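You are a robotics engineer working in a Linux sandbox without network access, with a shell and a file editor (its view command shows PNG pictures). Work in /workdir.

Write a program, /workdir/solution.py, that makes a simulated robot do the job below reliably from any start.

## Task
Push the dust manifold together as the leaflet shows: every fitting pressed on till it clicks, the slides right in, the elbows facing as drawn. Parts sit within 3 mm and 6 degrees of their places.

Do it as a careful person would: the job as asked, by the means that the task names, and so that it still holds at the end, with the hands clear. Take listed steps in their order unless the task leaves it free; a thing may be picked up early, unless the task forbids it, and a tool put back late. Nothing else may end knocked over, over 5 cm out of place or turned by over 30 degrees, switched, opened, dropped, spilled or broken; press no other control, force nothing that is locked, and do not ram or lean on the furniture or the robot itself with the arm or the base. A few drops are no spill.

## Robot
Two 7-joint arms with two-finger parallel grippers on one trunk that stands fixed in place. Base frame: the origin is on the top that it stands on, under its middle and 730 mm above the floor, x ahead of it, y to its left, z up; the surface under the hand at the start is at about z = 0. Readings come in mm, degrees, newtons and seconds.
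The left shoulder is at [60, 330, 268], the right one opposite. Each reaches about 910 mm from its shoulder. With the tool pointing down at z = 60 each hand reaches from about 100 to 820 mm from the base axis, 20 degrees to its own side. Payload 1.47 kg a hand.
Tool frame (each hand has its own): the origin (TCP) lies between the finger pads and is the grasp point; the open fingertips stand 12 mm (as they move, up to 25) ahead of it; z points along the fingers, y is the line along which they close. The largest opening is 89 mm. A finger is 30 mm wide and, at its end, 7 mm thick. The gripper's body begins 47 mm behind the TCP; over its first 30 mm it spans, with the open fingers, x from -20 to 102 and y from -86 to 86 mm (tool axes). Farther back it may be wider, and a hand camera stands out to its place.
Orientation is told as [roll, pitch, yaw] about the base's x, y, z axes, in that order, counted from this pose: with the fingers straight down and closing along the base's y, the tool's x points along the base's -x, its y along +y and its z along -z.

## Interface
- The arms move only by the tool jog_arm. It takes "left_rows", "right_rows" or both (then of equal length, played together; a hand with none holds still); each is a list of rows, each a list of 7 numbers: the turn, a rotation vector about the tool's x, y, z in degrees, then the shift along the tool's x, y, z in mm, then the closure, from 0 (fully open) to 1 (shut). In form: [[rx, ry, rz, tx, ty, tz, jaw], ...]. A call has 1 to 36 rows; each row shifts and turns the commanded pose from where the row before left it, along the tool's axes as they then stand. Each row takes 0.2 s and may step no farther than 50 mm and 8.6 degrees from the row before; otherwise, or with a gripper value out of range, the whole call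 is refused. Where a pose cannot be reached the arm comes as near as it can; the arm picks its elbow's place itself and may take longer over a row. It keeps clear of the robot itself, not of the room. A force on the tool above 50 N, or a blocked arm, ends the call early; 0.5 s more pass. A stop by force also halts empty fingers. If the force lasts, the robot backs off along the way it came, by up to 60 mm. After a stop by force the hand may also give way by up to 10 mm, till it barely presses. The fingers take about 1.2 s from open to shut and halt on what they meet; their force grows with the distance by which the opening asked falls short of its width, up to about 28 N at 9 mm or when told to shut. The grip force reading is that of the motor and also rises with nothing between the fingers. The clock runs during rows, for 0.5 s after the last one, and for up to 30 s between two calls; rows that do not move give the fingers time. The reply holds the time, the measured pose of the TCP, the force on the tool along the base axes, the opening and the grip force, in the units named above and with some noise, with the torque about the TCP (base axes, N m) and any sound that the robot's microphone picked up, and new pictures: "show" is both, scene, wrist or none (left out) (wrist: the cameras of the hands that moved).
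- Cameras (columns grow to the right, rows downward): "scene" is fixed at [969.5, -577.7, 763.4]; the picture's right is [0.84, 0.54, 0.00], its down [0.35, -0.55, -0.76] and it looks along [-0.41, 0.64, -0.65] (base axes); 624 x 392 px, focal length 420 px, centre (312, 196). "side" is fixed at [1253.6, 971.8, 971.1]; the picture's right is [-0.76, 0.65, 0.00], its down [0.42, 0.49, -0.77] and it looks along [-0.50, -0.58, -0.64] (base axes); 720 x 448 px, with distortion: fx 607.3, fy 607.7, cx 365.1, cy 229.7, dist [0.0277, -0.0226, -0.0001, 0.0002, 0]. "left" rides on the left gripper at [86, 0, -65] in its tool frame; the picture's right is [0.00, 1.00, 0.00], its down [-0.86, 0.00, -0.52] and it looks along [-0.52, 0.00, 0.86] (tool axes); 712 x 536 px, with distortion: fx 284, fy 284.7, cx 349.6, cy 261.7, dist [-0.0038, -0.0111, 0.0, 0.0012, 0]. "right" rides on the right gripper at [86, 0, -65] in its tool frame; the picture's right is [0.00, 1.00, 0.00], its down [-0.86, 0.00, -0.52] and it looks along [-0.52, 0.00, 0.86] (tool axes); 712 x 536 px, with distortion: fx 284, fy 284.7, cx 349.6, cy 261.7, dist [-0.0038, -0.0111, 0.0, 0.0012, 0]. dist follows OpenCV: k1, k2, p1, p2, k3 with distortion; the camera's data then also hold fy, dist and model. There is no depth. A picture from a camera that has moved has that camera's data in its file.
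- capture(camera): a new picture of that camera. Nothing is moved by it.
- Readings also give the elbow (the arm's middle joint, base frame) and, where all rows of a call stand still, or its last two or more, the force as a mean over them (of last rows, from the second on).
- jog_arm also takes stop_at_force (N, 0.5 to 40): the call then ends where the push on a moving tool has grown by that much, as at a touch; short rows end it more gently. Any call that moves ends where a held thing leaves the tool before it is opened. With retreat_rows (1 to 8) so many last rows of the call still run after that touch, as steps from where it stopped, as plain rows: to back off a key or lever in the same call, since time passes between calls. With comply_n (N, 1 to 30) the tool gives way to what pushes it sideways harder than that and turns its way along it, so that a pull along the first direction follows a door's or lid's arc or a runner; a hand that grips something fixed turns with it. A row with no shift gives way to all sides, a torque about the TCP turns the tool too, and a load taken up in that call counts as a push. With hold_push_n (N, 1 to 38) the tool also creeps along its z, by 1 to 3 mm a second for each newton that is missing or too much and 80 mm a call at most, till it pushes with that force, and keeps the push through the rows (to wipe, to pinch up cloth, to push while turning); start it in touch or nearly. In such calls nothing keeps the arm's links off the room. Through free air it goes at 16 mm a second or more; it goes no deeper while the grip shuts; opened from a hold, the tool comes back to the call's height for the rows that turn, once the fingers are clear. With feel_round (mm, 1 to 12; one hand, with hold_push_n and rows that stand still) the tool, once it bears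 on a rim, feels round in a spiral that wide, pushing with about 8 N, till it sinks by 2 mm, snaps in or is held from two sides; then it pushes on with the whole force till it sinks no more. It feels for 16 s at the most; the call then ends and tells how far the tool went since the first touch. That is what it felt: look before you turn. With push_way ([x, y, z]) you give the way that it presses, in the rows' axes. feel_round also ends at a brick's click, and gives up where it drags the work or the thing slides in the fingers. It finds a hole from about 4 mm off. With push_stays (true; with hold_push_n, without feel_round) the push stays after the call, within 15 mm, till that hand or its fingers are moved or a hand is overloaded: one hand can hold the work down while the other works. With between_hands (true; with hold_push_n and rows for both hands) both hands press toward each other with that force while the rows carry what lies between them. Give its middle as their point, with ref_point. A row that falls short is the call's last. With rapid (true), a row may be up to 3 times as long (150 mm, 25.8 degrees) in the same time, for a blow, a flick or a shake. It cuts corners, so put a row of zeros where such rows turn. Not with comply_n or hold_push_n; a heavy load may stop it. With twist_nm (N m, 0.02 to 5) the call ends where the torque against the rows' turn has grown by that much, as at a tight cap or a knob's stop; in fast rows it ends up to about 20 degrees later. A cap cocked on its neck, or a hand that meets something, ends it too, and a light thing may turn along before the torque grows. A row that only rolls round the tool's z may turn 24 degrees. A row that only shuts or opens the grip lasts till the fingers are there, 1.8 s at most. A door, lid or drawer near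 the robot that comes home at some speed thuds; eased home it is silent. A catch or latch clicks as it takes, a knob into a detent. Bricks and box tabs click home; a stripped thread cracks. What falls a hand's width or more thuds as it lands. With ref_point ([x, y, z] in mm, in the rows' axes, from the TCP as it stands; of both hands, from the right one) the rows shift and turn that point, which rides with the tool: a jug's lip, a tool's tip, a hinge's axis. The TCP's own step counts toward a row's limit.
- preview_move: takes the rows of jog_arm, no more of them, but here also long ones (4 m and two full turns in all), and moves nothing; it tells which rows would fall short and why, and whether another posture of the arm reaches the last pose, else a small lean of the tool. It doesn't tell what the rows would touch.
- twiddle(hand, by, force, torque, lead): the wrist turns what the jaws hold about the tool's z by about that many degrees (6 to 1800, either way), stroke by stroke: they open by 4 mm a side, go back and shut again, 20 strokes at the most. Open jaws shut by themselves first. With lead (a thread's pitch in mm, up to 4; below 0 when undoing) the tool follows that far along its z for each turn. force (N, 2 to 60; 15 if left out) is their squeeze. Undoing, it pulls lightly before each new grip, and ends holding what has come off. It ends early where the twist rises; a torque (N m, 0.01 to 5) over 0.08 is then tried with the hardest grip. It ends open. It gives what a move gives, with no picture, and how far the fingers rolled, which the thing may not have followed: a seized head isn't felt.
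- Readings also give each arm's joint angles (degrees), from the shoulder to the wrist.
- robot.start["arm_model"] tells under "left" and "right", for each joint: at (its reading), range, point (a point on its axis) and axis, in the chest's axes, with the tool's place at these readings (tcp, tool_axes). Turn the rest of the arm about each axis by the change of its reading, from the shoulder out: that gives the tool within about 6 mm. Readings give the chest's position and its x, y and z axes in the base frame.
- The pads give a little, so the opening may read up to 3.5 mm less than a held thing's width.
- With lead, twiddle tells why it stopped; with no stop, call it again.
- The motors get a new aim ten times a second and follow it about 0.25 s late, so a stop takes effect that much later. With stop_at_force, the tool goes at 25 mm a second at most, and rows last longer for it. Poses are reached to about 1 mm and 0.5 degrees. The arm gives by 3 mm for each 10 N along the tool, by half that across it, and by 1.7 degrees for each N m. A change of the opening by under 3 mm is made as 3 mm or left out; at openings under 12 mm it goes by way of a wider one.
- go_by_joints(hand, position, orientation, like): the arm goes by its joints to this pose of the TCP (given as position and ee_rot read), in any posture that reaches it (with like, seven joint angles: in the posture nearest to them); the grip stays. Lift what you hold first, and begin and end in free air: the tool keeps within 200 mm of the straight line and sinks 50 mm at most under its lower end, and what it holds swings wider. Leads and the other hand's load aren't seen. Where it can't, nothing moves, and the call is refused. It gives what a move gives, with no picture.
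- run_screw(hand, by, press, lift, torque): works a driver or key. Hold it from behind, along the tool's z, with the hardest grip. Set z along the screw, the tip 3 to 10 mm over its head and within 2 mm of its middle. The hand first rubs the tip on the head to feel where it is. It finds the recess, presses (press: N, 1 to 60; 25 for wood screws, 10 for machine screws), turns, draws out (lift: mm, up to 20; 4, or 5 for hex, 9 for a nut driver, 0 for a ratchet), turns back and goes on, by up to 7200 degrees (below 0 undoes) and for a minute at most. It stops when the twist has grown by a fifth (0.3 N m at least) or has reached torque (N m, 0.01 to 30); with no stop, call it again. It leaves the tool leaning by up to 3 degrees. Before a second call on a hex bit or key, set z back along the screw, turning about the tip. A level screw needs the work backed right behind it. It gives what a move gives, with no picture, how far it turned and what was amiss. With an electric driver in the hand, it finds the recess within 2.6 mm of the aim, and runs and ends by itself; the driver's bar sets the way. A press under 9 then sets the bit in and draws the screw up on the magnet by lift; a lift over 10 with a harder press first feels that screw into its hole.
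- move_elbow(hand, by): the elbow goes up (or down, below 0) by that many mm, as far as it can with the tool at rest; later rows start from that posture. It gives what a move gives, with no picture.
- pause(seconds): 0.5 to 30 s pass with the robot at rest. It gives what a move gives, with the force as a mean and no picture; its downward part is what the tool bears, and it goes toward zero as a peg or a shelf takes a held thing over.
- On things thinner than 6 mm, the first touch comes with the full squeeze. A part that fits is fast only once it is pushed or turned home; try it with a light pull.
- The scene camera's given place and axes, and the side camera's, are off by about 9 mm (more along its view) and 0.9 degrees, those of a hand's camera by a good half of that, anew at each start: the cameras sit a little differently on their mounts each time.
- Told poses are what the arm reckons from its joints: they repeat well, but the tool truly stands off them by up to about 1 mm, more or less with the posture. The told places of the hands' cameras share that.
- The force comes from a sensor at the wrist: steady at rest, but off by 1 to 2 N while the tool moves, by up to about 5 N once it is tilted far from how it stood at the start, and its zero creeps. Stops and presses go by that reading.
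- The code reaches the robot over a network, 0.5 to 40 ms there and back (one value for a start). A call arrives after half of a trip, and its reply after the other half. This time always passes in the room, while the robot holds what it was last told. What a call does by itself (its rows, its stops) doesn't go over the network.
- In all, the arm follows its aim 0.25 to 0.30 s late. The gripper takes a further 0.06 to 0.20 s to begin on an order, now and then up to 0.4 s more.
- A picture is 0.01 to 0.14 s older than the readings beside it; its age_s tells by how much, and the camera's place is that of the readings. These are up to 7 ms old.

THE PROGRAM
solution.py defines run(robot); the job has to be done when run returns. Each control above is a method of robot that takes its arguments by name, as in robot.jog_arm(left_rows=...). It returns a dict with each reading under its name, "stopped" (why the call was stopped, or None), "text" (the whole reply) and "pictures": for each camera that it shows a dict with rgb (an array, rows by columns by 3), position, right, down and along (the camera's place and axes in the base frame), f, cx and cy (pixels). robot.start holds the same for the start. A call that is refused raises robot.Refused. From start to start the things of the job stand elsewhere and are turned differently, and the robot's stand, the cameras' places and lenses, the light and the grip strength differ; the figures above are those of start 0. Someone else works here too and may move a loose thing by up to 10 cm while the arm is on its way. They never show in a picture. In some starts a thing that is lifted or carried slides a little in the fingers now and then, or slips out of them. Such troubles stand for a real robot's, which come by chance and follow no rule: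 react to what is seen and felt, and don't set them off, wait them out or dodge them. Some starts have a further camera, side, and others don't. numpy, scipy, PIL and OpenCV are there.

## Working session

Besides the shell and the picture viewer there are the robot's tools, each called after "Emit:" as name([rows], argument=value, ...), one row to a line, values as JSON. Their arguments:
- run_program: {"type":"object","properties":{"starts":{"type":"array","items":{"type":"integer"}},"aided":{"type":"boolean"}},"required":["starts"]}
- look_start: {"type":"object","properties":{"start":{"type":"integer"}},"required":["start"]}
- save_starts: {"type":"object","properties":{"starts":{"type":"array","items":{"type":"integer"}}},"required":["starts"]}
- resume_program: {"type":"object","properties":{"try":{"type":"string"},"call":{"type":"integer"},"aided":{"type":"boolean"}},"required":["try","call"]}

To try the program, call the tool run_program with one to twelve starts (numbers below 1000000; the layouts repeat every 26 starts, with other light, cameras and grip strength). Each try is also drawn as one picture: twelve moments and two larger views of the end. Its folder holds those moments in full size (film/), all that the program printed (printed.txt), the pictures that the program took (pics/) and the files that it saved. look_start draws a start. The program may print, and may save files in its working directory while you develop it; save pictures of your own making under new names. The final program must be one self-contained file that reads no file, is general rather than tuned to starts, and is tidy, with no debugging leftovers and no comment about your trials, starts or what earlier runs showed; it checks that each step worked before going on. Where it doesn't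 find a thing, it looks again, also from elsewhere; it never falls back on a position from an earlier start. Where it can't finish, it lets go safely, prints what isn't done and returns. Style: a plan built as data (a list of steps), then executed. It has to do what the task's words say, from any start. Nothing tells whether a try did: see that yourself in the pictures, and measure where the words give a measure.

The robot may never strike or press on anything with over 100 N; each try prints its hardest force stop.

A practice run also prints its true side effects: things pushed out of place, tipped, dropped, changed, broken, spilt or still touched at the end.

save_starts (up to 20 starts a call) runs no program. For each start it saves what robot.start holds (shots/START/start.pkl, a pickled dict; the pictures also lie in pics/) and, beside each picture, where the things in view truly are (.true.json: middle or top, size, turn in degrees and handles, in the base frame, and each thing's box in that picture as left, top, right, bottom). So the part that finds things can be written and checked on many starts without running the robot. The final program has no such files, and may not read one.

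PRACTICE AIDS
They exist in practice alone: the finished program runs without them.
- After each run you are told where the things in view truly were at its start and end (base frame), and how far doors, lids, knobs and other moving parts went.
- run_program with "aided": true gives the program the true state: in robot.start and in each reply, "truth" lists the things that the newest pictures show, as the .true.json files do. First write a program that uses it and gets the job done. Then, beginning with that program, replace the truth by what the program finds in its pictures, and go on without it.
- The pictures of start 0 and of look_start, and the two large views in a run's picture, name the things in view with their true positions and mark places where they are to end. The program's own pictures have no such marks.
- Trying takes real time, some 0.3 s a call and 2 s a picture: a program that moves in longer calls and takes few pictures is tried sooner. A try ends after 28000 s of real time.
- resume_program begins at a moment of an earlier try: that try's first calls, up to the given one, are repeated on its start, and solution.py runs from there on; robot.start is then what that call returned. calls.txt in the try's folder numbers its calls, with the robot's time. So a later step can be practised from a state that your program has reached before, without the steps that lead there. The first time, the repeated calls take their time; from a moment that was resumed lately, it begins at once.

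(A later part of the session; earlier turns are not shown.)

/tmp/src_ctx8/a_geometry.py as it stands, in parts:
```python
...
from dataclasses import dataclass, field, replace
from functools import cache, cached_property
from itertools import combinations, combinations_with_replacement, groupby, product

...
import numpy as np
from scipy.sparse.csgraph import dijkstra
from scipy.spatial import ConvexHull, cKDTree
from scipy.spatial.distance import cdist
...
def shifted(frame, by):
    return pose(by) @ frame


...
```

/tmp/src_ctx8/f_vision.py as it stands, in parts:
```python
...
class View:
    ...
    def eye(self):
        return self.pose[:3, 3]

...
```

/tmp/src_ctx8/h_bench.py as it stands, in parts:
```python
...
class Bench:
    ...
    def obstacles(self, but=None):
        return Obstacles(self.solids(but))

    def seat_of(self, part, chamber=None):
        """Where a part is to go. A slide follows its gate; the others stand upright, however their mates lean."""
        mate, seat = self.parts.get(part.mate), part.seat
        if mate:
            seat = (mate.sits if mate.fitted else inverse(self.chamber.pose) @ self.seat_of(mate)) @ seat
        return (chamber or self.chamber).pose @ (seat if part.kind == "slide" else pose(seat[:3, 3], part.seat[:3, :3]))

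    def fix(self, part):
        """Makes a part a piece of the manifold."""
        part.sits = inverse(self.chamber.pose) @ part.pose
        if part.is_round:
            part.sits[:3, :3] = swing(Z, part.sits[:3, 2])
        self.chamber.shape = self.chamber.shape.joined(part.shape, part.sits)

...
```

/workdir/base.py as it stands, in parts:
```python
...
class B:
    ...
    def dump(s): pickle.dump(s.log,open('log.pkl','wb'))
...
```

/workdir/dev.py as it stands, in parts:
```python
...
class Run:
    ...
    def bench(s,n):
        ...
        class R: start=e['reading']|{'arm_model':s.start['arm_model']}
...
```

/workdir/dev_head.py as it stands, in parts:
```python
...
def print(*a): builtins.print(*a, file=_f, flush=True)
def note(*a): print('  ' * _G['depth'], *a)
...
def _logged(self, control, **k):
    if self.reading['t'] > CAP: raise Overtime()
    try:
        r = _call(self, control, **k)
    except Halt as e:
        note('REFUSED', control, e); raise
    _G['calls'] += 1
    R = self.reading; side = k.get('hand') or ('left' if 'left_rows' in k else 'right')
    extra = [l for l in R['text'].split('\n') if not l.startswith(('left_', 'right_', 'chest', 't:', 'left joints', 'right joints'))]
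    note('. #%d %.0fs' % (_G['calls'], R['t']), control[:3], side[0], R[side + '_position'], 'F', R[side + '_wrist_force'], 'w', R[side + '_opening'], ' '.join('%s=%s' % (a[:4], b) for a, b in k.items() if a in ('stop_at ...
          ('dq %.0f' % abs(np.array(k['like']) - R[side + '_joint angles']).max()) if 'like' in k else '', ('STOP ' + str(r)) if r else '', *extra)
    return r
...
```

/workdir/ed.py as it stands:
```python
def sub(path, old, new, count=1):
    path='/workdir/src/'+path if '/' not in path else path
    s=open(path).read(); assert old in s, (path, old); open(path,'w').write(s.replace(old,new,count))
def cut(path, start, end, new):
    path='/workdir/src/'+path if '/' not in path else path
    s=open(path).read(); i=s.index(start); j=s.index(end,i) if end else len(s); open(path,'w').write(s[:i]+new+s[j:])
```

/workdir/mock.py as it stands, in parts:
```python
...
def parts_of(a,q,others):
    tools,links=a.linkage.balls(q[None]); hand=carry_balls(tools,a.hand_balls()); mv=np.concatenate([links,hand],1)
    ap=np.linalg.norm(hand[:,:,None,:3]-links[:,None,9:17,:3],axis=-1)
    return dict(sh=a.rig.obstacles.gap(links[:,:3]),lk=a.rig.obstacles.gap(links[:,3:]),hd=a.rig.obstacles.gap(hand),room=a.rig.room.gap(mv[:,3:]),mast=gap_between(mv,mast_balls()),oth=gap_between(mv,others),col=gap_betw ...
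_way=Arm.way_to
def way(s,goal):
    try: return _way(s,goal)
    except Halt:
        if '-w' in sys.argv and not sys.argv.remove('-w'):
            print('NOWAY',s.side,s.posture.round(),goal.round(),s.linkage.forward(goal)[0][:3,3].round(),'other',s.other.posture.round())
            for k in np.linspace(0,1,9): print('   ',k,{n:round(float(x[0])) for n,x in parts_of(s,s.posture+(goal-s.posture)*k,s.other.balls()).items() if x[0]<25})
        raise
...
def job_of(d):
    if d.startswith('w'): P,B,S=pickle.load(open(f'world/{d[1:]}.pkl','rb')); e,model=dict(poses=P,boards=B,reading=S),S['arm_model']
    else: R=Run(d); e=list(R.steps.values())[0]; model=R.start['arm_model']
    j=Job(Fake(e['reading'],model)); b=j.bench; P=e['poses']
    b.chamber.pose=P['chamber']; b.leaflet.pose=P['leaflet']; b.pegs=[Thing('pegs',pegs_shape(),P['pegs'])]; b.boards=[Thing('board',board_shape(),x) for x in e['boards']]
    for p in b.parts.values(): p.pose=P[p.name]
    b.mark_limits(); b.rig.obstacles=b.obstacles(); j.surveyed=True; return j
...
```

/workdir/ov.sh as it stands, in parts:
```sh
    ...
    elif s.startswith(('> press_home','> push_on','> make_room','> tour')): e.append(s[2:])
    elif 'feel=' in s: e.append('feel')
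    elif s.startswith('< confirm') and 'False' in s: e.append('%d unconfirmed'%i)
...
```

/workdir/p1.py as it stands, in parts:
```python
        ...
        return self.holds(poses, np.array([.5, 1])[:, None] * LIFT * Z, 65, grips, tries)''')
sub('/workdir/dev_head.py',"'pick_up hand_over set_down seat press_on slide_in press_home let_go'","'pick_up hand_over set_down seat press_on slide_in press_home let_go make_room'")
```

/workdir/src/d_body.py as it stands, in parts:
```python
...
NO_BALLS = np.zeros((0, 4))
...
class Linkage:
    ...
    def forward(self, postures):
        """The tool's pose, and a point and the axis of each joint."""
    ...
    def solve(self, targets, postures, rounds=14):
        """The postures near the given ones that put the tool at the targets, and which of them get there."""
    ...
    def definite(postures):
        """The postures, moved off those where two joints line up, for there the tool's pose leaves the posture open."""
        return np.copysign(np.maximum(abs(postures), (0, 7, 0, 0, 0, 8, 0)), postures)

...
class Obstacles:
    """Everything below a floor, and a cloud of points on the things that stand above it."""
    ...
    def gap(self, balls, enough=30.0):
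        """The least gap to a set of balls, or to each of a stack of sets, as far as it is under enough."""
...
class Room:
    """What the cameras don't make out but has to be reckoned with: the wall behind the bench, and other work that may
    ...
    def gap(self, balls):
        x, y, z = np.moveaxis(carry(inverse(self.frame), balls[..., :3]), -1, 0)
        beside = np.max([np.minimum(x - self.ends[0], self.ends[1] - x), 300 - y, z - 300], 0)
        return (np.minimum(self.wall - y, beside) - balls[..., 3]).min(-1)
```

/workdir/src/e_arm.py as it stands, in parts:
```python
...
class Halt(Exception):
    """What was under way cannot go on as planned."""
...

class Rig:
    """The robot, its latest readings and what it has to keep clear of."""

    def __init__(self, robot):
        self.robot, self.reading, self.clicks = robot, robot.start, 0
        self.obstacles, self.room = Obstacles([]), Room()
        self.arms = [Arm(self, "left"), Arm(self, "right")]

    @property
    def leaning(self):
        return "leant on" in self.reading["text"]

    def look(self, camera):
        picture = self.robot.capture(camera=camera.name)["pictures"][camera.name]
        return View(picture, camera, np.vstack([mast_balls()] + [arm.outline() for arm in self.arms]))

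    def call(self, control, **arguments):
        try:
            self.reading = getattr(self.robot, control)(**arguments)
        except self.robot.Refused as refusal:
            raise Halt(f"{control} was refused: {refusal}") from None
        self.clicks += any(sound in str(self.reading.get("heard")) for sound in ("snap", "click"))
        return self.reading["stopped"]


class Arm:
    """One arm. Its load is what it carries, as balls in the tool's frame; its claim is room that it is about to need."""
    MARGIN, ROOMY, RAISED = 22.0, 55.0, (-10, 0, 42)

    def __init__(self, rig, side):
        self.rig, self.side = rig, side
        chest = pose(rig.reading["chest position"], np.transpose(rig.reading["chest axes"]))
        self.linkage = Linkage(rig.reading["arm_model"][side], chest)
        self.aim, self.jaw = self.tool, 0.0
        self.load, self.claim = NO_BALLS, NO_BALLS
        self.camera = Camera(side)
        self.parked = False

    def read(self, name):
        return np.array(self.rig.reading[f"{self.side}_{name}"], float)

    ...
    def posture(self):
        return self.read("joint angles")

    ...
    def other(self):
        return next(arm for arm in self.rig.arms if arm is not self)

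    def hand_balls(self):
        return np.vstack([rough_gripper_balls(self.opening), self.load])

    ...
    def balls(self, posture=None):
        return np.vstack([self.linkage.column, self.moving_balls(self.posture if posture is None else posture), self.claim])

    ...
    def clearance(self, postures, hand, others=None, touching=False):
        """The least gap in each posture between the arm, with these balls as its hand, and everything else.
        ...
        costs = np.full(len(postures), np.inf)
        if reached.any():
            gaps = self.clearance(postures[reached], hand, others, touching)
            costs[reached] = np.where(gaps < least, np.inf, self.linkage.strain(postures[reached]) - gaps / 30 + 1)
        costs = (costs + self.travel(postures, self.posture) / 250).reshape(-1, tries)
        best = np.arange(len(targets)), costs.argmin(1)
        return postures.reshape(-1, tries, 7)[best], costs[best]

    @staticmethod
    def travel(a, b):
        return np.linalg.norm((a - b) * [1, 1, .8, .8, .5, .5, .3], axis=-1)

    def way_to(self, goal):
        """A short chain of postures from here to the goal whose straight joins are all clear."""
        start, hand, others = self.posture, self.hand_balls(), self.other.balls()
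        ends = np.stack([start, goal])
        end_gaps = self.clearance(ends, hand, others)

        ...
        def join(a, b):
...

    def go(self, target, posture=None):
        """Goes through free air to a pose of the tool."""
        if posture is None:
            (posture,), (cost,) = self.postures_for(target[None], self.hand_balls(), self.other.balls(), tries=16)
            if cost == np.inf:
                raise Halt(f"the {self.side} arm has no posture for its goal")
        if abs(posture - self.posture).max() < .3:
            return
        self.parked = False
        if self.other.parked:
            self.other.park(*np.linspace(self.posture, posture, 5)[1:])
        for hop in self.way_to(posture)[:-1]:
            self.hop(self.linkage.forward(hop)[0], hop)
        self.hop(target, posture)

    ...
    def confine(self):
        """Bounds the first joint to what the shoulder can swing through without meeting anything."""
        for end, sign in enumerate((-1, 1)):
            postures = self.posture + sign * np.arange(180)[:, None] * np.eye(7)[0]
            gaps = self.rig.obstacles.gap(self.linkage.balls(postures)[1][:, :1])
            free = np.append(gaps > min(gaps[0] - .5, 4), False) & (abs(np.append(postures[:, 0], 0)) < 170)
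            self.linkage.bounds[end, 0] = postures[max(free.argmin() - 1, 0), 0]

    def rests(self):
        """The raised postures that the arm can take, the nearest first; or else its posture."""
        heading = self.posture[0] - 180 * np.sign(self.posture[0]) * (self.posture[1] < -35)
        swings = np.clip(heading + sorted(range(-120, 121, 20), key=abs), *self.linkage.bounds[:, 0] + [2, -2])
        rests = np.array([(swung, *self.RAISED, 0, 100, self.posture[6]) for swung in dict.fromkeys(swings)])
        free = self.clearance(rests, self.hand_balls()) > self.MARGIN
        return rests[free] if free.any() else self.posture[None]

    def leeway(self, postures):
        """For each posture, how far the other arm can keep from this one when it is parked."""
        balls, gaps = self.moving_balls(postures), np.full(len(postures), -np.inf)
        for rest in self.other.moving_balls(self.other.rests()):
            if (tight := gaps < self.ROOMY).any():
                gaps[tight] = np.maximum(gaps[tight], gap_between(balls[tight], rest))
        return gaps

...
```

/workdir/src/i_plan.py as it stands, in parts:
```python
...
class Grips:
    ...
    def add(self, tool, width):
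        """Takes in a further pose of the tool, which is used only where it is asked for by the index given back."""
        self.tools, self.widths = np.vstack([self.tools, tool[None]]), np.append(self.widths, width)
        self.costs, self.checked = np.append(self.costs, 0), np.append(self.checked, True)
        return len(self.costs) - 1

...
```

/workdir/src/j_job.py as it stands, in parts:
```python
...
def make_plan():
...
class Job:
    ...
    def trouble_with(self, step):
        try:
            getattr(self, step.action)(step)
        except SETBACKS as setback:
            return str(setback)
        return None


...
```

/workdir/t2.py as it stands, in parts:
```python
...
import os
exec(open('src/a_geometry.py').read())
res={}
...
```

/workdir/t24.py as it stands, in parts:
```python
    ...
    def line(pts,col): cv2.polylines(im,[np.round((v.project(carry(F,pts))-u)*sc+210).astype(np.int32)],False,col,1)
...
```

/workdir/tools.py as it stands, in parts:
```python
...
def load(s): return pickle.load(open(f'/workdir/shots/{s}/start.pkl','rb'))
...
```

```bash
cd /workdir; export OMP_NUM_THREADS=1 OPENBLAS_NUM_THREADS=1; python - <<'E'
from ed import *
cut('e_arm.py','''            postures = self.posture + sign * np.arange(180)''','''    def rests''','''            swings = np.arange(0, self.linkage.limits[end, 0] - self.posture[0] + sign / 2, sign)
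            postures = self.posture + swings[:, None] * np.eye(7)[0]
            gaps = self.rig.obstacles.gap(self.linkage.balls(postures)[1][:, :1])
            free = np.append(gaps > min(gaps[0] - .5, 4), False)
            self.linkage.bounds[end, 0] = postures[free.argmin() - 1, 0]

''')
sub('/workdir/dev_head.py',"""('dq %.0f' % abs(np.array(k['like']) - R[side + '_joint angles']).max()) if 'like' in k else ''""","""('dq %.0f' % (dq := abs(np.array(k['like']) - R[side + '_joint angles']).max()) + (' like %s got %s' % (np.round(k['like']), np.round(R[side + '_joint angles'])) if dq > 20 or k['like'][1] < -35 else '')) if 'like' in k else ''""")
sub('/workdir/dev_head.py',"note('REFUSED', control, e); raise","note('REFUSED', control, e, np.round(k.get('like', 0))); raise")
E
sed -i "s/elif 'feel=' in s/elif re.search(r' dq ([4-9]\\\\d|1\\\\d\\\\d)',s) and 'STOP' not in s: e.append('%d DQ'%i)\n    elif 'leant on' in s: e.append('%d LEAN'%i)\n    elif 'feel=' in s/" ov.sh
(python mock.py w23 w9 016_start104 2>&1 | tail -22) > /tmp/a.txt & python mock.py 016_start128 w17 019_start112 2>&1 | tail -22; wait; cat /tmp/a.txt
```

```text
== 016_start128 [-167.  167.] [  4. 167.]
  adaptor | 4.9 r52/2 r52/61 l36/44 l36/15 
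  cap | NOHELPER 
  blue slide | 5.1 REST r16/15 r16/15 
  yellow slide | 13.9 r14/30 r14/30 
  large riser | HALT the right arm finds no clear way ['pick_up', 'take'] ; HALT the right arm finds no clear way ['pick_up', 'take'] ; 5.1 r47/25 r47/71 l40/49 l40/0 
  small elbow | 5.2 r32/13 r32/46 l28/66 l28/33 ; HALT the right arm finds no clear way ['pick_up', 'take'] ; 8.0 r32/20 r32/46 l28/49 l28/33 ; HALT the right arm finds no clear way ['pick_up', 'take'] ; 9.4 l32/45 l32/90 r28/62 r28/0 
  medium elbow | 4.2 r39/2 r39/56 l35/54 l35/0 
  large elbow | 4.2 r47/6 r47/47 l47/59 l47/0 
  calls 474 cpu 100
== w17 [-167.  167.] [ -5. 167.]
  small elbow | 4.2 l32/15 l32/38 r28/53 r28/0 ; NOHELPER 
  medium elbow | 3.6 l39/2 l39/67 r35/50 r35/21 
  large elbow | 4.2 l47/2 l47/63 r43/57 r43/0 
  calls 362 cpu 69
== 019_start112 [ 10. 167.] [-167.  167.]
  small riser | 5.3 r32/31 r32/79 l25/57 l25/0 
  large riser | 3.6 l47/3 l47/63 r40/30 r40/15 
  small elbow | 4.8 l32/11 l32/38 r28/38 r28/15 
  medium elbow | 3.9 l39/12 l39/34 r35/71 r35/0 
  calls 392 cpu 53
== w23 [-33. 167.] [-167.  167.]
  small elbow | 14.4 l32/30 l32/75 
  medium elbow | 3.7 l39/5 l39/52 r35/54 r35/0 
  large elbow | 3.7 l47/5 l47/53 r47/53 r47/0 
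  calls 391 cpu 54
== w9 [-167.  167.] [-167.  167.]
  adaptor | NONE ; room False FAILED the hands find no way to take the adaptor to its seat
  small elbow | 6.5 l32/30 l32/17 r28/62 r28/15 ; NOHELPER 
  medium elbow | 3.6 l39/12 l39/46 r35/62 r35/0 
  large elbow | 4.1 l47/4 l47/56 r58/79 r58/0 
  calls 382 cpu 45
== 016_start104 [-37. 167.] [-167.  167.]
  small elbow | 5.2 l32/15 l32/67 r28/16 r28/21 
  medium elbow | 3.6 l39/3 l39/53 r35/52 r35/0 
  calls 359 cpu 45
```

```bash
cd /workdir; export OMP_NUM_THREADS=1 OPENBLAS_NUM_THREADS=1; (python mock.py -w 016_start128:yellow_slide:red_slide:small_riser:medium_riser:large_riser 2>&1 | tail -22) > /tmp/a.txt & python mock.py -w 016_start128:small_elbow 2>&1 | tail -22; wait; cat /tmp/a.txt
```

```text
== 016_start128 [-167.  167.] [  4. 167.]
NOWAY right [136. -10.   0.  42.  -0. 100.  70.] [ 79.  46. -10.  71.  23.  62.   2.] [215. 329. 109.] other [ 84. -10.   0.  42.   0. 100.  20.]
    0.0 {}
    0.125 {'mast': -37}
    0.25 {'mast': -60, 'oth': 17}
    0.375 {'mast': -49}
    0.5 {'mast': -19, 'oth': -1}
    0.625 {'oth': -56}
    0.75 {'oth': -68}
    0.875 {'oth': -38}
    1.0 {}
  small elbow | 5.1 r32/13 r32/46 l28/66 l28/33 ; HALT the right arm finds no clear way ['pick_up', 'take'] ; 8.1 r32/20 r32/46 l28/49 l28/33 ; HALT the left arm finds no clear way ['hand_over', 'take'] ; 4.8 r32/1 r32/64 l28/34 l28/33 ; HALT the left arm finds no clear way ['hand_over', 'take'] ; 4.4 r32/1 r32/37 l28/62 l28/33 ; HALT the left arm finds no clear way ['hand_over', 'take'] ; 4.8 r32/1 r32/62 l28/58 FAILED the left arm finds no clear way
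  calls 157 cpu 40
== 016_start128 [-167.  167.] [  4. 167.]
  yellow slide | 13.9 r14/30 r14/30 
NOWAY left [  35.   24.    1.  137. -150.  -61.  -25.] [127. -22.  55. 146. -12.  86. 125.] [-134.  247.  172.] other [ 62. -10.  -0.  42.   0. 100. -79.]
    0.0 {}
    0.125 {'mast': -5}
    0.25 {'mast': -23}
    0.375 {'mast': -45}
    0.5 {'mast': -57}
    0.625 {'mast': -18}
    0.75 {'room': -24}
    0.875 {'room': -54}
    1.0 {}
  large riser | HALT the right arm finds no clear way ['pick_up', 'take'] ; HALT the right arm finds no clear way ['pick_up', 'take'] ; 5.1 r47/25 r47/71 l40/49 l40/0 
  calls 169 cpu 38
```

```bash
cd /workdir; export OMP_NUM_THREADS=1 OPENBLAS_NUM_THREADS=1; python - <<'E'
from ed import *
cut('e_arm.py','''        heading = self.posture[0]''','''        free = self.clearance(rests''','''        swings = np.arange(-80, 141, 20) * np.sign(self.linkage.shoulder[1])
        swings = np.clip([self.posture[0], *swings], swings.min(), swings.max()).clip(*self.linkage.bounds[:, 0] + [2, -2])
        rests = np.array([(swung, *self.RAISED, 0, 100, self.posture[6])
                          for swung in sorted(set(swings), key=lambda swung: abs(swung - self.posture[0]))])
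''')
sub('/workdir/mock.py',"""if '-w' in sys.argv and not sys.argv.remove('-w'):""","""if '-w' in sys.argv:""")
sub('/workdir/mock.py',"""for k in np.linspace(0,1,9): print('   ',k,{n:round(float(x[0])) for n,x in parts_of(s,s.posture+(goal-s.posture)*k,s.other.balls()).items() if x[0]<25})""","""print('   ',*[' '.join('%s%.0f'%(n,x[0]) for n,x in parts_of(s,s.posture+(goal-s.posture)*k,s.other.balls()).items() if x[0]<22)+' |' for k in np.linspace(0,1,9)])""")
E
(python mock.py -w 016_start128:adaptor:cap:blue_gate:yellow_gate:red_gate:blue_slide:yellow_slide:red_slide 2>&1 | tail -32) > /tmp/a.txt & python mock.py -w 016_start128:small_riser:medium_riser:large_riser:small_elbow:medium_elbow:large_elbow 2>&1 | tail -32; wait; cat /tmp/a.txt
```

```text
== 016_start128 [-167.  167.] [  4. 167.]
NOWAY left [  35.   24.    1.  137. -150.  -61.  -25.] [127. -22.  55. 146. -12.  86. 125.] [-134.  247.  172.] other [ 79. -10.   0.  42.  -0. 100. 148.]
     | mast-5 | mast-23 | mast-45 | mast-57 | mast-18 | room-24 | room-54 |  |
NOWAY left [ 24.   6.  -3. 138.  24.  93. 154.] [140. -10.   0.  42.   0. 100. 154.] [-209.  105.  789.] other [ 60. -10.   0.  42.  -0. 100. 148.]
     |  |  |  |  |  | mast-39 | mast-51 |  |
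NOWAY right [ 60. -10.   0.  42.  -0. 100. 148.] [ 75.  43.  41.  86. -32.  87. 137.] [-37. 180. 101.] other [100. -10.   0.  42.  -0. 100. 154.]
     |  | oth-7 | oth-12 | oth-13 | oth-39 | oth-26 | oth-26 | oth9 |
NOWAY left [  35.   24.    1.  137. -150.  -61.  -25.] [127. -22.  55. 146. -12.  86. 125.] [-134.  247.  172.] other [  6. -10.   0.  42.   0. 100. 148.]
     | mast-5 | mast-23 | mast-45 | mast-57 | mast-18 | room-24 | room-54 |  |
NOWAY right [  6. -10.   0.  42.   0. 100. 148.] [ 75.  43.  41.  86. -32.  87. -43.] [-37. 180. 101.] other [140. -10.   0.  42.  -0. 100. 154.]
    sh6 | sh17 |  |  |  |  | oth-7 | oth-39 |  |
NOWAY left [140. -10.   0.  42.  -0. 100. 154.] [  35.   24.    1.  137. -150.  -61.  -25.] [119. 130.  97.] other [ 80. -10.   0.  42.  -0. 100. 148.]
     | mast-53 | mast-21 | mast22 oth-28 | oth-74 | oth-17 | hd-12 | hd20 |  |
NOWAY left [140. -10.   0.  42.  -0. 100. 154.] [  53.    8.    3.  139. -152.  -59.  -60.] [ 71. 102. 135.] other [ 80. -10.   0.  42.  -0. 100. 148.]
     | mast-50 | mast-27 | mast-29 oth14 | mast15 oth-19 | oth-50 | hd13 oth-6 |  |  |
NOWAY left [140. -10.   0.  42.  -0. 100. 154.] [  36.   26.  -13.  143. -145.  -62.  -14.] [125. 161.  85.] other [ 40. -10.   0.  42.  -0. 100. 148.]
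     | mast-49 | mast-21 | oth-50 | oth-44 |  |  | hd15 |  |
NOWAY left [ 48. -12.  11. 134.  19.  91. 131.] [127. -22.  55. 146. -12.  86. 125.] [-134.  247.  172.] other [ 40. -10.   0.  42.  -0. 100. 148.]
     |  | mast-8 | mast-57 | mast-27 |  | room-27 | room-3 |  |
  large riser | HALT the right arm finds no clear way ['pick_up', 'take'] ; HALT the right arm finds no clear way ['pick_up', 'take'] ; 5.1 r47/25 r47/71 l40/49 l40/0 
NOWAY right [  8. -10.  -0.  42.   0. 100. -12.] [103.   1. -17. 118. -46.  81.  53.] [257.  73. 265.] other [ 44.  12.   5. 106. -13.  93.   8.]
    sh9 |  |  |  | oth12 | oth-59 | oth-92 | oth-29 |  |
NOWAY right [  8. -10.  -0.  42.   0. 100. -12.] [103. -12. -17. 132. -54.  70.  79.] [253.  54. 259.] other [ 44.  12.   5. 106. -13.  93.   8.]
    sh9 |  |  | room20 | room20 | room22 oth-54 | oth-75 | oth-32 |  |
NOWAY right [  8. -10.  -0.  42.   0. 100. -12.] [ 80.  -7.  10. 134. -68.  75. -53.] [262.  66. 272.] other [ 44.  12.   5. 106. -13.  93.   8.]
    sh9 | sh20 |  |  | oth22 | oth-57 | oth-72 | oth-20 |  |
  small elbow | 5.2 r32/13 r32/46 l28/66 l28/33 
  medium elbow | 4.1 r39/2 r39/56 l35/54 l35/0 
  large elbow | 4.2 r47/6 r47/47 l47/59 l47/0 
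  calls 251 cpu 70
    sh6 | sh17 |  |  | oth4 | oth-54 | oth-87 | oth-26 |  |
NOWAY right [   6.  -10.   -0.   42.    0.  100. -148.] [108. -13. -17. 142. -49.  79.  65.] [222. -28. 205.] other [ 46.  15.   7. 109.  -1.  71.   5.]
    sh6 | sh22 | room20 | room17 | room16 oth3 | room18 oth-65 | oth-83 | oth-15 |  |
NOWAY right [   6.  -10.   -0.   42.    0.  100. -148.] [107.  -9. -18. 137. -55.  81. -60.] [250.  -2. 229.] other [ 46.  15.   7. 109.  -1.  71.   5.]
    sh6 | sh22 |  |  | oth16 | oth-63 | oth-85 | oth-9 |  |
NOWAY right [   6.  -10.   -0.   42.    0.  100. -148.] [113. -18. -18. 129. -42.  89.  27.] [194.  -0. 293.] other [ 46.  15.   7. 109.  -1.  71.   5.]
    sh6 |  | room14 | room8 | room4 | room6 oth-29 | room12 oth-70 | oth-44 |  |
NOWAY right [   6.  -10.   -0.   42.    0.  100. -148.] [106. -11. -13. 124. -40.  90. -41.] [200.  18. 294.] other [ 46.  15.   7. 109.  -1.  71.   5.]
    sh6 | sh21 |  | room21 | room21 | oth-51 | oth-80 | oth-37 |  |
  adaptor | 4.9 r52/2 r52/61 l36/44 l36/15 
NOWAY right [  6. -10.  -0.  42.   0. 100. 125.] [  92.    8.   -9.  140.  125.  -61. -105.] [ 296. -109.  182.] other [50. 39.  3. 78. -1. 78.  4.]
    sh6 | sh19 |  |  |  | oth-50 | oth-82 | oth-26 |  |
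NOWAY right [  6. -10.  -0.  42.   0. 100. 125.] [ 75.  -6.   4. 145. -55.  78.  35.] [297. -86. 178.] other [50. 39.  3. 78. -1. 78.  4.]
    sh6 | sh17 |  |  | oth10 | oth-75 | oth-78 | oth-8 |  |
NOWAY right [  6. -10.  -0.  42.   0. 100. 125.] [ 96.   5. -11. 143. -56.  82.  73.] [283. -78. 147.] other [50. 39.  3. 78. -1. 78.  4.]
    sh6 | sh20 |  |  | oth-29 | oth-83 | oth-70 | hd18 oth-8 |  |
NOWAY right [  6. -10.  -0.  42.   0. 100. 125.] [108. -12. -17. 140. -50.  87.  94.] [237. -45. 224.] other [50. 39.  3. 78. -1. 78.  4.]
    sh6 | sh22 |  | room19 | room19 oth3 | room21 oth-62 | oth-63 | oth-44 |  |
NOWAY right [  6. -10.  -0.  42.   0. 100. 125.] [123. -32. -37. 140. -56.  94. -39.] [274. -64. 271.] other [50. 39.  3. 78. -1. 78.  4.]
    sh6 | room15 | room-4 | room-18 | room-26 | room-25 oth-16 | room-14 oth-52 | room8 oth-50 |  |
NOWAY right [  6. -10.  -0.  42.   0. 100. 125.] [ 108.  -10.  -17.  139.  -51.   86. -162.] [241. -34. 222.] other [50. 39.  3. 78. -1. 78.  4.]
    sh6 | sh22 |  |  | oth-15 | oth-53 | oth-67 | oth-49 |  |
  cap | NOHELPER 
NOWAY left [ 10. -10.   0.  42.  -0. 100.  17.] [ 46.  11.  24. 127. -77.  57. 100.] [384. -85. 168.] other [ 44.  27. -17.  98.   4.  70. -17.]
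     |  |  |  |  | oth9 | oth-81 | oth-49 |  |
NOWAY left [ 10. -10.   0.  42.  -0. 100.  17.] [ 63.  13.   9. 124. -75.  63.  62.] [386. -81. 172.] other [ 44.  27. -17.  98.   4.  70. -17.]
     |  |  |  |  | oth-18 | oth-75 | oth-10 |  |
NOWAY left [ 10. -10.   0.  42.  -0. 100.  17.] [ 19.  40.  67. 113. -91.  92. 130.] [ 384. -119.  161.] other [ 44.  27. -17.  98.   4.  70. -17.]
     |  |  |  |  | oth-59 | oth-59 | oth-21 |  |
  blue slide | 5.1 REST r16/15 r16/15 
  yellow slide | 13.9 r14/30 r14/30 
  calls 212 cpu 41
```

View /workdir/shots/24/pics/000_scene.png

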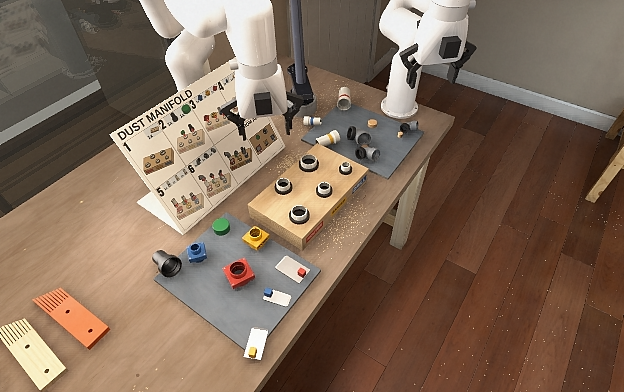

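```bash
cd /workdir; export OMP_NUM_THREADS=1 OPENBLAS_NUM_THREADS=1; python - <<'E'
from ed import *
cut('e_arm.py','''        swings = np.arange(-80, 141''','''        rests = np.array''','''        swings = np.clip([self.posture[0], *range(-140, 81, 20)], -140, 80).clip(*self.linkage.bounds[:, 0] + [2, -2])
''')
E
(python mock.py -w 016_start128:adaptor:cap:blue_gate:yellow_gate:red_gate:blue_slide:yellow_slide:red_slide 2>&1 | grep -v "^NOWAY\|^    " ) > /tmp/a.txt & python mock.py -w 016_start128:small_riser:medium_riser:large_riser:small_elbow:medium_elbow:large_elbow 2>&1 | tail -32; wait; cat /tmp/a.txt
```

```text
== 016_start128 [-167.  167.] [  4. 167.]
NOWAY left [  35.   24.    1.  137. -150.  -61.  -25.] [127. -22.  55. 146. -12.  86. 125.] [-134.  247.  172.] other [ 64. -10.  -0.  42.   0. 100. -65.]
     | mast-5 | mast-23 | mast-45 | mast-57 | mast-18 | room-24 | room-54 |  |
NOWAY right [ 64. -10.  -0.  42.   0. 100. -65.] [ 86.  38.  25.  87. -23.  83. -49.] [-37. 180. 101.] other [-140.  -10.    0.   42.   -0.  100.  154.]
     |  |  | oth18 | oth-44 | oth-56 | oth-56 | oth-20 | mast19 |
NOWAY left [  35.   24.    1.  137. -150.  -61.  -25.] [127. -22.  55. 146. -12.  86. 125.] [-134.  247.  172.] other [ 64. -10.  -0.  42.   0. 100. -65.]
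     | mast-5 | mast-23 | mast-45 | mast-57 | mast-18 | room-24 | room-54 |  |
NOWAY right [ 64. -10.  -0.  42.   0. 100. -65.] [ 86.  38.  25.  87. -23.  83. 131.] [-37. 180. 101.] other [-120.  -10.    0.   42.   -0.  100.  154.]
     |  |  | oth20 | oth-40 | oth-66 | oth-51 | oth-8 | mast19 |
NOWAY left [  35.   24.    1.  137. -150.  -61.  -25.] [127. -22.  55. 146. -12.  86. 125.] [-134.  247.  172.] other [ 64. -10.  -0.  42.   0. 100. -65.]
     | mast-5 | mast-23 | mast-45 | mast-57 | mast-18 | room-24 | room-54 |  |
  large riser | HALT the right arm finds no clear way ['pick_up', 'take'] ; HALT the right arm finds no clear way ['pick_up', 'take'] ; 5.1 r47/25 r47/71 l40/49 l40/0 
NOWAY right [  8. -10.   0.  42.   0. 100. -12.] [103.   1. -17. 118. -46.  81.  53.] [257.  73. 265.] other [ 44.  12.   5. 106. -13.  93.   8.]
    sh9 |  |  |  | oth12 | oth-59 | oth-92 | oth-29 |  |
NOWAY right [  8. -10.   0.  42.   0. 100. -12.] [103. -12. -17. 132. -54.  70.  79.] [253.  54. 259.] other [ 44.  12.   5. 106. -13.  93.   8.]
    sh9 |  |  | room20 | room20 | room22 oth-54 | oth-75 | oth-32 |  |
NOWAY right [  8. -10.   0.  42.   0. 100. -12.] [ 80.  -7.  10. 134. -68.  75. -53.] [262.  66. 272.] other [ 44.  12.   5. 106. -13.  93.   8.]
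    sh9 | sh20 |  |  | oth22 | oth-57 | oth-72 | oth-20 |  |
  small elbow | 5.2 r32/13 r32/46 l28/66 l28/33 
  medium elbow | 4.1 r39/2 r39/56 l35/54 l35/0 
  large elbow | 4.2 r47/6 r47/47 l47/59 l47/0 
  calls 247 cpu 59
== 016_start128 [-167.  167.] [  4. 167.]
  adaptor | 4.9 r52/2 r52/61 l36/44 l36/15 
  cap | NOHELPER 
  blue slide | 5.1 REST r16/15 r16/15 
  yellow slide | 13.9 r14/30 r14/30 
  calls 212 cpu 39
```

```bash
cd /workdir; export OMP_NUM_THREADS=1 OPENBLAS_NUM_THREADS=1; cat > t41.py <<'E'
# collect hard way_to cases
from mock import *
import mock,copy
cases=[]
w=mock._way
def way(s,goal):
    t=time.time()
    try: r=w(s,goal); ok=len(r)
    except Halt: ok=0; r=None
    if not ok or time.time()-t>.5: cases.append((s.side,dict(s.rig.reading),s.rig.obstacles,s.rig.room,s.load,s.other.load,s.other.claim,[a.linkage.bounds.copy() for a in s.rig.arms],goal,ok))
    if not ok: raise Halt('noway')
    return r
Arm.way_to=way
for d in sys.argv[2:]:
    j=job_of(d)
    for step in make_plan()[1:]:
        p=j.bench.parts.get(step.part)
        tr='missing' if p and p.pose is None else j.trouble_with(step)
        if tr and p: p.pose=j.bench.seat_of(p); j.bench.fix(p); j.bench.last_seen=[]
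    print(d,len(cases),sum(not c[-1] for c in cases))
pickle.dump([(c[0],c[1],(c[2].floor,c[2].tree),vars(c[3]),*c[4:]) for c in cases],open(sys.argv[1],'wb'))
E
python t41.py /tmp/ways1.pkl 016_start128 w23 & python t41.py /tmp/ways2.pkl w17 w9 019_start112; wait
```

```text
016_start128 29 22
w23 46 35
w17 18 14
w9 24 19
019_start112 40 28
```

```bash
cd /workdir; export OMP_NUM_THREADS=1 OPENBLAS_NUM_THREADS=1; cat > t42.py <<'E'
from mock import *
import mock
C=pickle.load(open('/tmp/ways1.pkl','rb'))+pickle.load(open('/tmp/ways2.pkl','rb'))
def rig_of(c):
    side,r,(fl,tree),room,l,ol,oc,bd,goal,ok=c
    global RIG
    if 'RIG' not in globals(): RIG={}
    key=str(r['arm_model']['left']['at'])
    if key not in RIG:
        class R: start=r
        RIG[key]=Rig(R)
    g=RIG[key]; g.reading=r; g.obstacles=Obstacles([]); g.obstacles.floor,g.obstacles.tree=fl,tree; g.room=Room(**room)
    a=g.arms[side=='right']; a.load,a.other.load,a.other.claim,a.claim=l,ol,oc,NO_BALLS
    for x,b in zip(g.arms,bd): x.linkage.bounds=b
    return a,goal
def rrt(self,goal,rounds=25,batch=40):
    start, hand, others = self.posture, self.hand_balls(), self.other.balls()
    ends = np.stack([start, goal]); end_gaps = self.clearance(ends, hand, others)
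    def clear(postures):
        wanted = (end_gaps - 2 + .8 * self.travel(postures[:, None], ends)).min(1)
        return self.clearance(postures, hand, others) > np.minimum(wanted, self.MARGIN)
    def free(a,b):
        steps=np.linspace(a,b,2+int(self.travel(a,b).max()/3),axis=1)[:,1:]
        return np.logical_and.accumulate(clear(steps.reshape(-1,7)).reshape(len(a),-1),1),steps
    rng=np.random.default_rng(0); T=[ends[:1],ends[1:]]
    for i in range(rounds*2):
        t=T[i%2]; aims=np.clip(rng.choice(np.vstack(T),batch)+rng.normal(0,1,(batch,7))*rng.uniform(0,40,(batch,1))*[1,1,1,1,2,2,2],*self.linkage.bounds)
        near=t[self.travel(aims[:,None],t).argmin(1)]; d=self.travel(aims,near)[:,None]+1e-6; new=near+(aims-near)*np.minimum(1,24/d)
        ok,steps=free(near,new); n=ok.sum(1); new=steps[np.arange(batch),n-1][n>1]
        if not len(new): continue
        T[i%2]=np.vstack([t,new]); o=T[1-i%2]; D=self.travel(new[:,None],o); k=np.argsort(D.min(1))[:3]
        ok,_=free(new[k],o[D[k].argmin(1)])
        if ok[:,-1].any(): return [0]*(i+1)
    raise Halt('')
if __name__=='__main__':
    for v in sys.argv[1:]:
        f={'now':mock._way,'rrt':rrt}[v]; res=[]; t=time.time()
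        for c in C:
            a,goal=rig_of(c)
            try: res.append(len(f(a,goal)))
            except Halt: res.append(0)
        print(v,sum(r>0 for r in res),'of',len(res),'%.0f s'%(time.time()-t),' '.join(map(str,res)))
E
python t42.py now & python t42.py rrt; wait
```

```text
rrt 46 of 86 54 s 0 0 0 27 48 0 0 0 0 0 0 14 19 34 12 10 28 13 0 0 10 36 29 0 0 0 0 7 7 17 15 21 23 31 8 28 5 0 0 0 0 0 11 24 37 14 0 25 19 46 17 16 0 46 0 0 0 0 0 0 21 0 12 8 0 0 0 0 32 0 22 0 0 48 8 10 12 13 13 13 0 0 30 0 0 10
now 23 of 86 105 s 0 0 0 0 0 0 0 0 0 0 0 0 0 0 2 3 3 3 0 0 5 0 0 0 0 0 0 2 4 0 0 0 0 0 4 0 3 0 0 0 0 0 3 0 0 2 3 0 0 0 0 0 0 0 0 0 0 0 0 0 0 3 3 3 5 0 0 0 0 0 4 4 0 2 0 0 0 0 4 3 0 0 0 5 0 4
```

```bash
cd /workdir; export OMP_NUM_THREADS=1 OPENBLAS_NUM_THREADS=1; head -22 src/a_geometry.py; cp src/e_arm.py /tmp/e_arm_prm.py; python - <<'E'
from ed import *
cut('e_arm.py','''    @staticmethod
    def travel(a, b):''','''    def go(self, target''','')
s=open('src/e_arm.py').read().replace('self.travel(','travel(').replace('self.way_to(posture)','Way(self, posture).find()')
s=s.replace('''    MARGIN, ROOMY, RAISED = 22.0, 55.0, (-10, 0, 42)
''','').replace('self.MARGIN','MARGIN').replace('self.ROOMY','ROOMY').replace('self.RAISED','RAISED')
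s=s.replace('''class Rig:''','''# The gap that is kept in free air and from a parked arm, and the second to fourth joints of a raised arm.
MARGIN, ROOMY, RAISED = 22.0, 55.0, (-10, 0, 42)


def travel(a, b):
    """How far apart postures are, with the joints near the shoulder counting most."""
    return np.linalg.norm((a - b) * [1, 1, .8, .8, .5, .5, .3], axis=-1)


class Way:
    """The search for an arm's way to a posture. A tree grows from either end; its branches are chains of postures."""

    def __init__(self, arm, goal):
        self.side, self.linkage, self.ends = arm.side, arm.linkage, np.stack([arm.posture, goal])
        self.gaps = partial(arm.clearance, hand=arm.hand_balls(), others=arm.other.balls())
        self.end_gaps, self.trees = self.gaps(self.ends), [[[end]] for end in self.ends]

    def clear(self, postures):
        wanted = (self.end_gaps - 2 + .8 * travel(postures[:, None], self.ends)).min(1)
        return self.gaps(postures) > np.minimum(wanted, MARGIN)

    def join(self, a, b):
        """The hops of a straight join, so short that the tool keeps near the chord of each; None if it isn't clear."""
        steps = np.linspace(a, b, 3 + int(travel(a, b) / 1.5))
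        if not self.clear(steps[::5]).all():
            return None
        places = self.linkage.forward(steps)[0][:, :3, 3]
        bulge = np.linalg.norm(places - np.linspace(places[0], places[-1], len(places)), axis=1).max()
        if bulge < 130 and places[:, 2].min() > places[[0, -1], 2].min() - 30:
            return [b] if self.clear(steps).all() else None
        halfway = self.linkage.definite((a + b) / 2)
        return (first := self.join(a, halfway)) and (second := self.join(halfway, b)) and first + second

    def tips(self):
        return [np.array([branch[-1] for branch in tree]) for tree in self.trees]

    def grow(self, which, aims, reach):
        """Lets a tree grow toward each aim from its nearest tip, as far as that is clear."""
        tips, aims = self.tips()[which], np.clip(aims, *self.linkage.bounds)
        nearest = travel(aims[:, None], tips).argmin(1)
        share = reach / np.maximum(travel(aims, tips[nearest]), reach)[:, None]
        aims = self.linkage.definite(tips[nearest] + (aims - tips[nearest]) * share)
        lines = np.linspace(tips[nearest], aims, 2 + int(travel(aims, tips[nearest]).max() / 3), axis=1)[:, 1:]
        free = np.logical_and.accumulate(self.clear(lines.reshape(-1, 7)).reshape(len(aims), -1), 1)
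        free &= (self.linkage.definite(lines) == lines).all(-1)
        self.trees[which] += [self.trees[which][i] + [line[good][-1]] for i, line, good in zip(nearest, lines, free) if good.any()]

    def lifted(self, posture):
        """The posture with the tool higher by various amounts, and with the arm more or less raised."""
        tools = shifted(self.linkage.forward(posture)[0], np.array([40, 80, 130, 200])[:, None] * Z)
        raised = np.array([posture[0], *RAISED, *posture[4:]])
        return np.vstack([self.linkage.solve(tools, np.tile(posture, (4, 1)))[0], (posture + raised) / 2, raised])

    def straightened(self, chain):
        """The hops along a chain of postures, leaving out those that can be passed by."""
        if len(chain) == 1:
            return []
        shortcuts = ((i, hops) for i in range(len(chain) - 1, 0, -1) if (hops := self.join(chain[0], chain[i])))
        i, hops = next(shortcuts, (1, [chain[1]]))
        return hops + self.straightened(chain[i:])

    def find(self):
        """The hops of a clear way: straight, or else with the tool lifted at either end, or else by chance detours."""
        if direct := self.join(*self.ends):
            return direct
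        chance, tried = np.random.default_rng(0), set()
        for detours, which in product(range(25), (0, 1)):
            scatter = chance.normal(0, (1, 1, 1, 1, 2, 2, 2), (40, 7)) * chance.uniform(0, 40, (40, 1))
            aims = chance.choice(np.vstack(self.tips()), 40) + scatter if detours else self.lifted(self.ends[which])
            self.grow(which, aims, 24 if detours else 200)
            out, back = self.tips()
            lengths = travel(out[:, None], back)
            if not detours:
                lengths += travel(out, self.ends[0])[:, None] + travel(back, self.ends[1])
            pairs = (pair for pair in zip(*np.unravel_index(np.argsort(lengths, None), lengths.shape)) if pair not in tried)
            for a, b in islice(pairs, 3 if detours else 40 * which):
                tried.add((a, b))
                if self.join(out[a], back[b]):
                    return self.straightened(self.trees[0][a] + self.trees[1][b][::-1])
        raise Halt(f"the {self.side} arm finds no clear way")


class Rig:''')
open('src/e_arm.py','w').write(s)
sub('a_geometry.py','import cache','import cache, partial')
sub('a_geometry.py','groupby, ','groupby, islice, ')
sub('a_geometry.py','from scipy.sparse.csgraph import dijkstra\n','')
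m=open('mock.py').read()
m=m.replace("_way=Arm.way_to\ndef way(s,goal):\n    try: return _way(s,goal)","_find=Way.find; _wi=Way.__init__\ndef wi(s,arm,goal): s.arm=arm; _wi(s,arm,goal)\nWay.__init__=wi\ndef _way(s,goal): return _find(Way(s,goal))\ndef way(w):\n    s,goal=w.arm,w.ends[1]\n    try: return _find(w)").replace("Arm.way_to=way","Way.find=way")
open('mock.py','w').write(m)
E
python t42.py now
```

```text
"""Assembles the dust manifold.

Lengths are in mm and angles in degrees; a pose is a 4 x 4 matrix. Every part has its origin in the
middle of its underside and z up as it sits in the finished manifold. The chamber's front, with the
labels, is its -y side.
"""
from collections import Counter
from contextlib import suppress
from copy import copy
from dataclasses import dataclass, field, replace
from functools import cache, cached_property
from itertools import combinations, combinations_with_replacement, groupby, product

import cv2
import numpy as np
from scipy.sparse.csgraph import dijkstra
from scipy.spatial import ConvexHull, cKDTree
from scipy.spatial.distance import cdist
from scipy.spatial.transform import Rotation

X, Y, Z = np.eye(3)

now 46 of 86 62 s 0 4 5 5 4 0 0 0 0 0 0 4 4 0 3 3 0 2 6 0 6 6 7 7 0 5 0 3 4 0 0 0 6 0 5 0 4 0 0 0 0 0 3 4 0 4 0 5 5 5 4 5 0 4 0 0 0 0 4 0 4 0 3 4 5 0 0 0 4 0 4 0 0 3 2 3 2 3 3 3 0 0 3 3 0 4
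```

```bash
cd /workdir; export OMP_NUM_THREADS=1 OPENBLAS_NUM_THREADS=1; sed -i 's/product(range(25), (0, 1))/product(range(60), (0, 1))/' src/e_arm.py; python t42.py now & python mock.py 016_start128 w17 2>&1 | tail -22; wait
```

```text
now 63 of 86 121 s 4 4 5 5 4 0 0 0 8 4 0 4 4 6 3 3 3 2 6 0 6 6 7 7 0 5 7 3 4 4 6 5 6 5 5 4 4 0 0 0 0 0 3 4 3 4 0 5 5 5 4 5 6 4 0 0 0 4 4 0 4 0 3 4 5 0 0 5 4 5 4 0 0 3 2 3 2 3 3 3 0 0 3 3 6 4
== 016_start128 [-167.  167.] [  4. 167.]
  adaptor | 4.9 r52/2 r52/61 l36/44 l36/15 
  blue slide | 5.1 REST r16/15 r16/15 
  yellow slide | 13.9 r14/30 r14/30 
  large riser | HALT the right arm finds no clear way ['pick_up', 'take'] 
  small elbow | 5.2 r32/13 r32/46 l28/66 l28/33 
  medium elbow | 4.2 r39/2 r39/56 l35/54 l35/0 
  large elbow | 4.2 r47/6 r47/47 l47/59 l47/0 
  calls 477 cpu 76
== w17 [-167.  167.] [ -5. 167.]
  small elbow | 4.2 l32/15 l32/38 r28/53 r28/0 
  medium elbow | 3.6 l39/2 l39/67 r35/50 r35/21 
  large elbow | 4.4 l47/13 l47/76 r43/59 r43/0 
  calls 383 cpu 74
```

```bash
cd /workdir; export OMP_NUM_THREADS=1 OPENBLAS_NUM_THREADS=1; python - <<'E'
from ed import *
sub('e_arm.py','''        self.side, self.linkage, self.ends = arm.side, arm.linkage, np.stack([arm.posture, goal])''','''        self.arm, self.linkage, self.ends = arm, arm.linkage, np.stack([arm.posture, goal])''')
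sub('e_arm.py','''        raise Halt(f"the {self.side} arm finds no clear way")''','''        raise Halt(f"the {self.arm.side} arm finds no clear way")''')
sub('e_arm.py','''        chance, tried = np.random.default_rng(0), set()
''','''        for posture in self.arm.trail[::-1]:
            self.grow(0, posture[None], 200)
        chance, tried = np.random.default_rng(0), set()
''')
sub('e_arm.py','''straight, or else with the tool lifted at either end, or else by chance detours."""''','''straight, or back along the trail, or with the tool lifted, or else by chance detours."""''')
sub('e_arm.py','''        for hop in Way(self, posture).find()[:-1]:
            self.hop(''','''        self.trail = [self.posture] + Way(self, posture).find()[:-1]
        for hop in self.trail[1:]:
            self.hop(''')
sub('e_arm.py','''        self.parked = False

    def read''','''        self.trail, self.parked = [], False

    def read''')
sub('e_arm.py','''its claim is room that it is about to need."""
''','''its claim is room that it is about to need,
    and its trail holds the postures by which it came."""
''')
m=open('mock.py').read().replace("_wi=Way.__init__\ndef wi(s,arm,goal): s.arm=arm; _wi(s,arm,goal)\nWay.__init__=wi\n","\n"); open('mock.py','w').write(m)
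E
sed -n '/^class Arm/,/def read/p' src/e_arm.py; python mock.py 016_start128 2>&1 | tail -22 & python mock.py 023_start150 2>&1 | tail -22; wait; ./build.sh
```

```text
class Arm:
    """One arm. Its load is what it carries, as balls in the tool's frame; its claim is room that it is about to need,
    and its trail holds the postures by which it came."""

    def __init__(self, rig, side):
        self.rig, self.side = rig, side
        chest = pose(rig.reading["chest position"], np.transpose(rig.reading["chest axes"]))
        self.linkage = Linkage(rig.reading["arm_model"][side], chest)
        self.aim, self.jaw = self.tool, 0.0
        self.load, self.claim = NO_BALLS, NO_BALLS
        self.camera = Camera(side)
        self.trail, self.parked = [], False

    def read(self, name):
== 023_start150 [-82. 167.] [-167.  167.]
  large riser | 3.0 l40/5 l40/52 r40/53 r40/15 
  small elbow | 7.6 l28/1 l28/50 r32/52 r32/45 
  calls 369 cpu 35
== 016_start128 [-167.  167.] [  4. 167.]
  adaptor | 4.9 r52/2 r52/61 l36/44 l36/15 
  blue slide | 5.1 REST r16/15 r16/15 
  yellow slide | 13.9 r14/30 r14/30 
  small elbow | 5.2 r32/13 r32/46 l28/66 l28/33 
  medium elbow | 4.2 r39/2 r39/56 l35/54 l35/0 
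  large elbow | 4.2 r47/6 r47/47 l47/59 l47/0 
  calls 462 cpu 79
2562 solution.py
```

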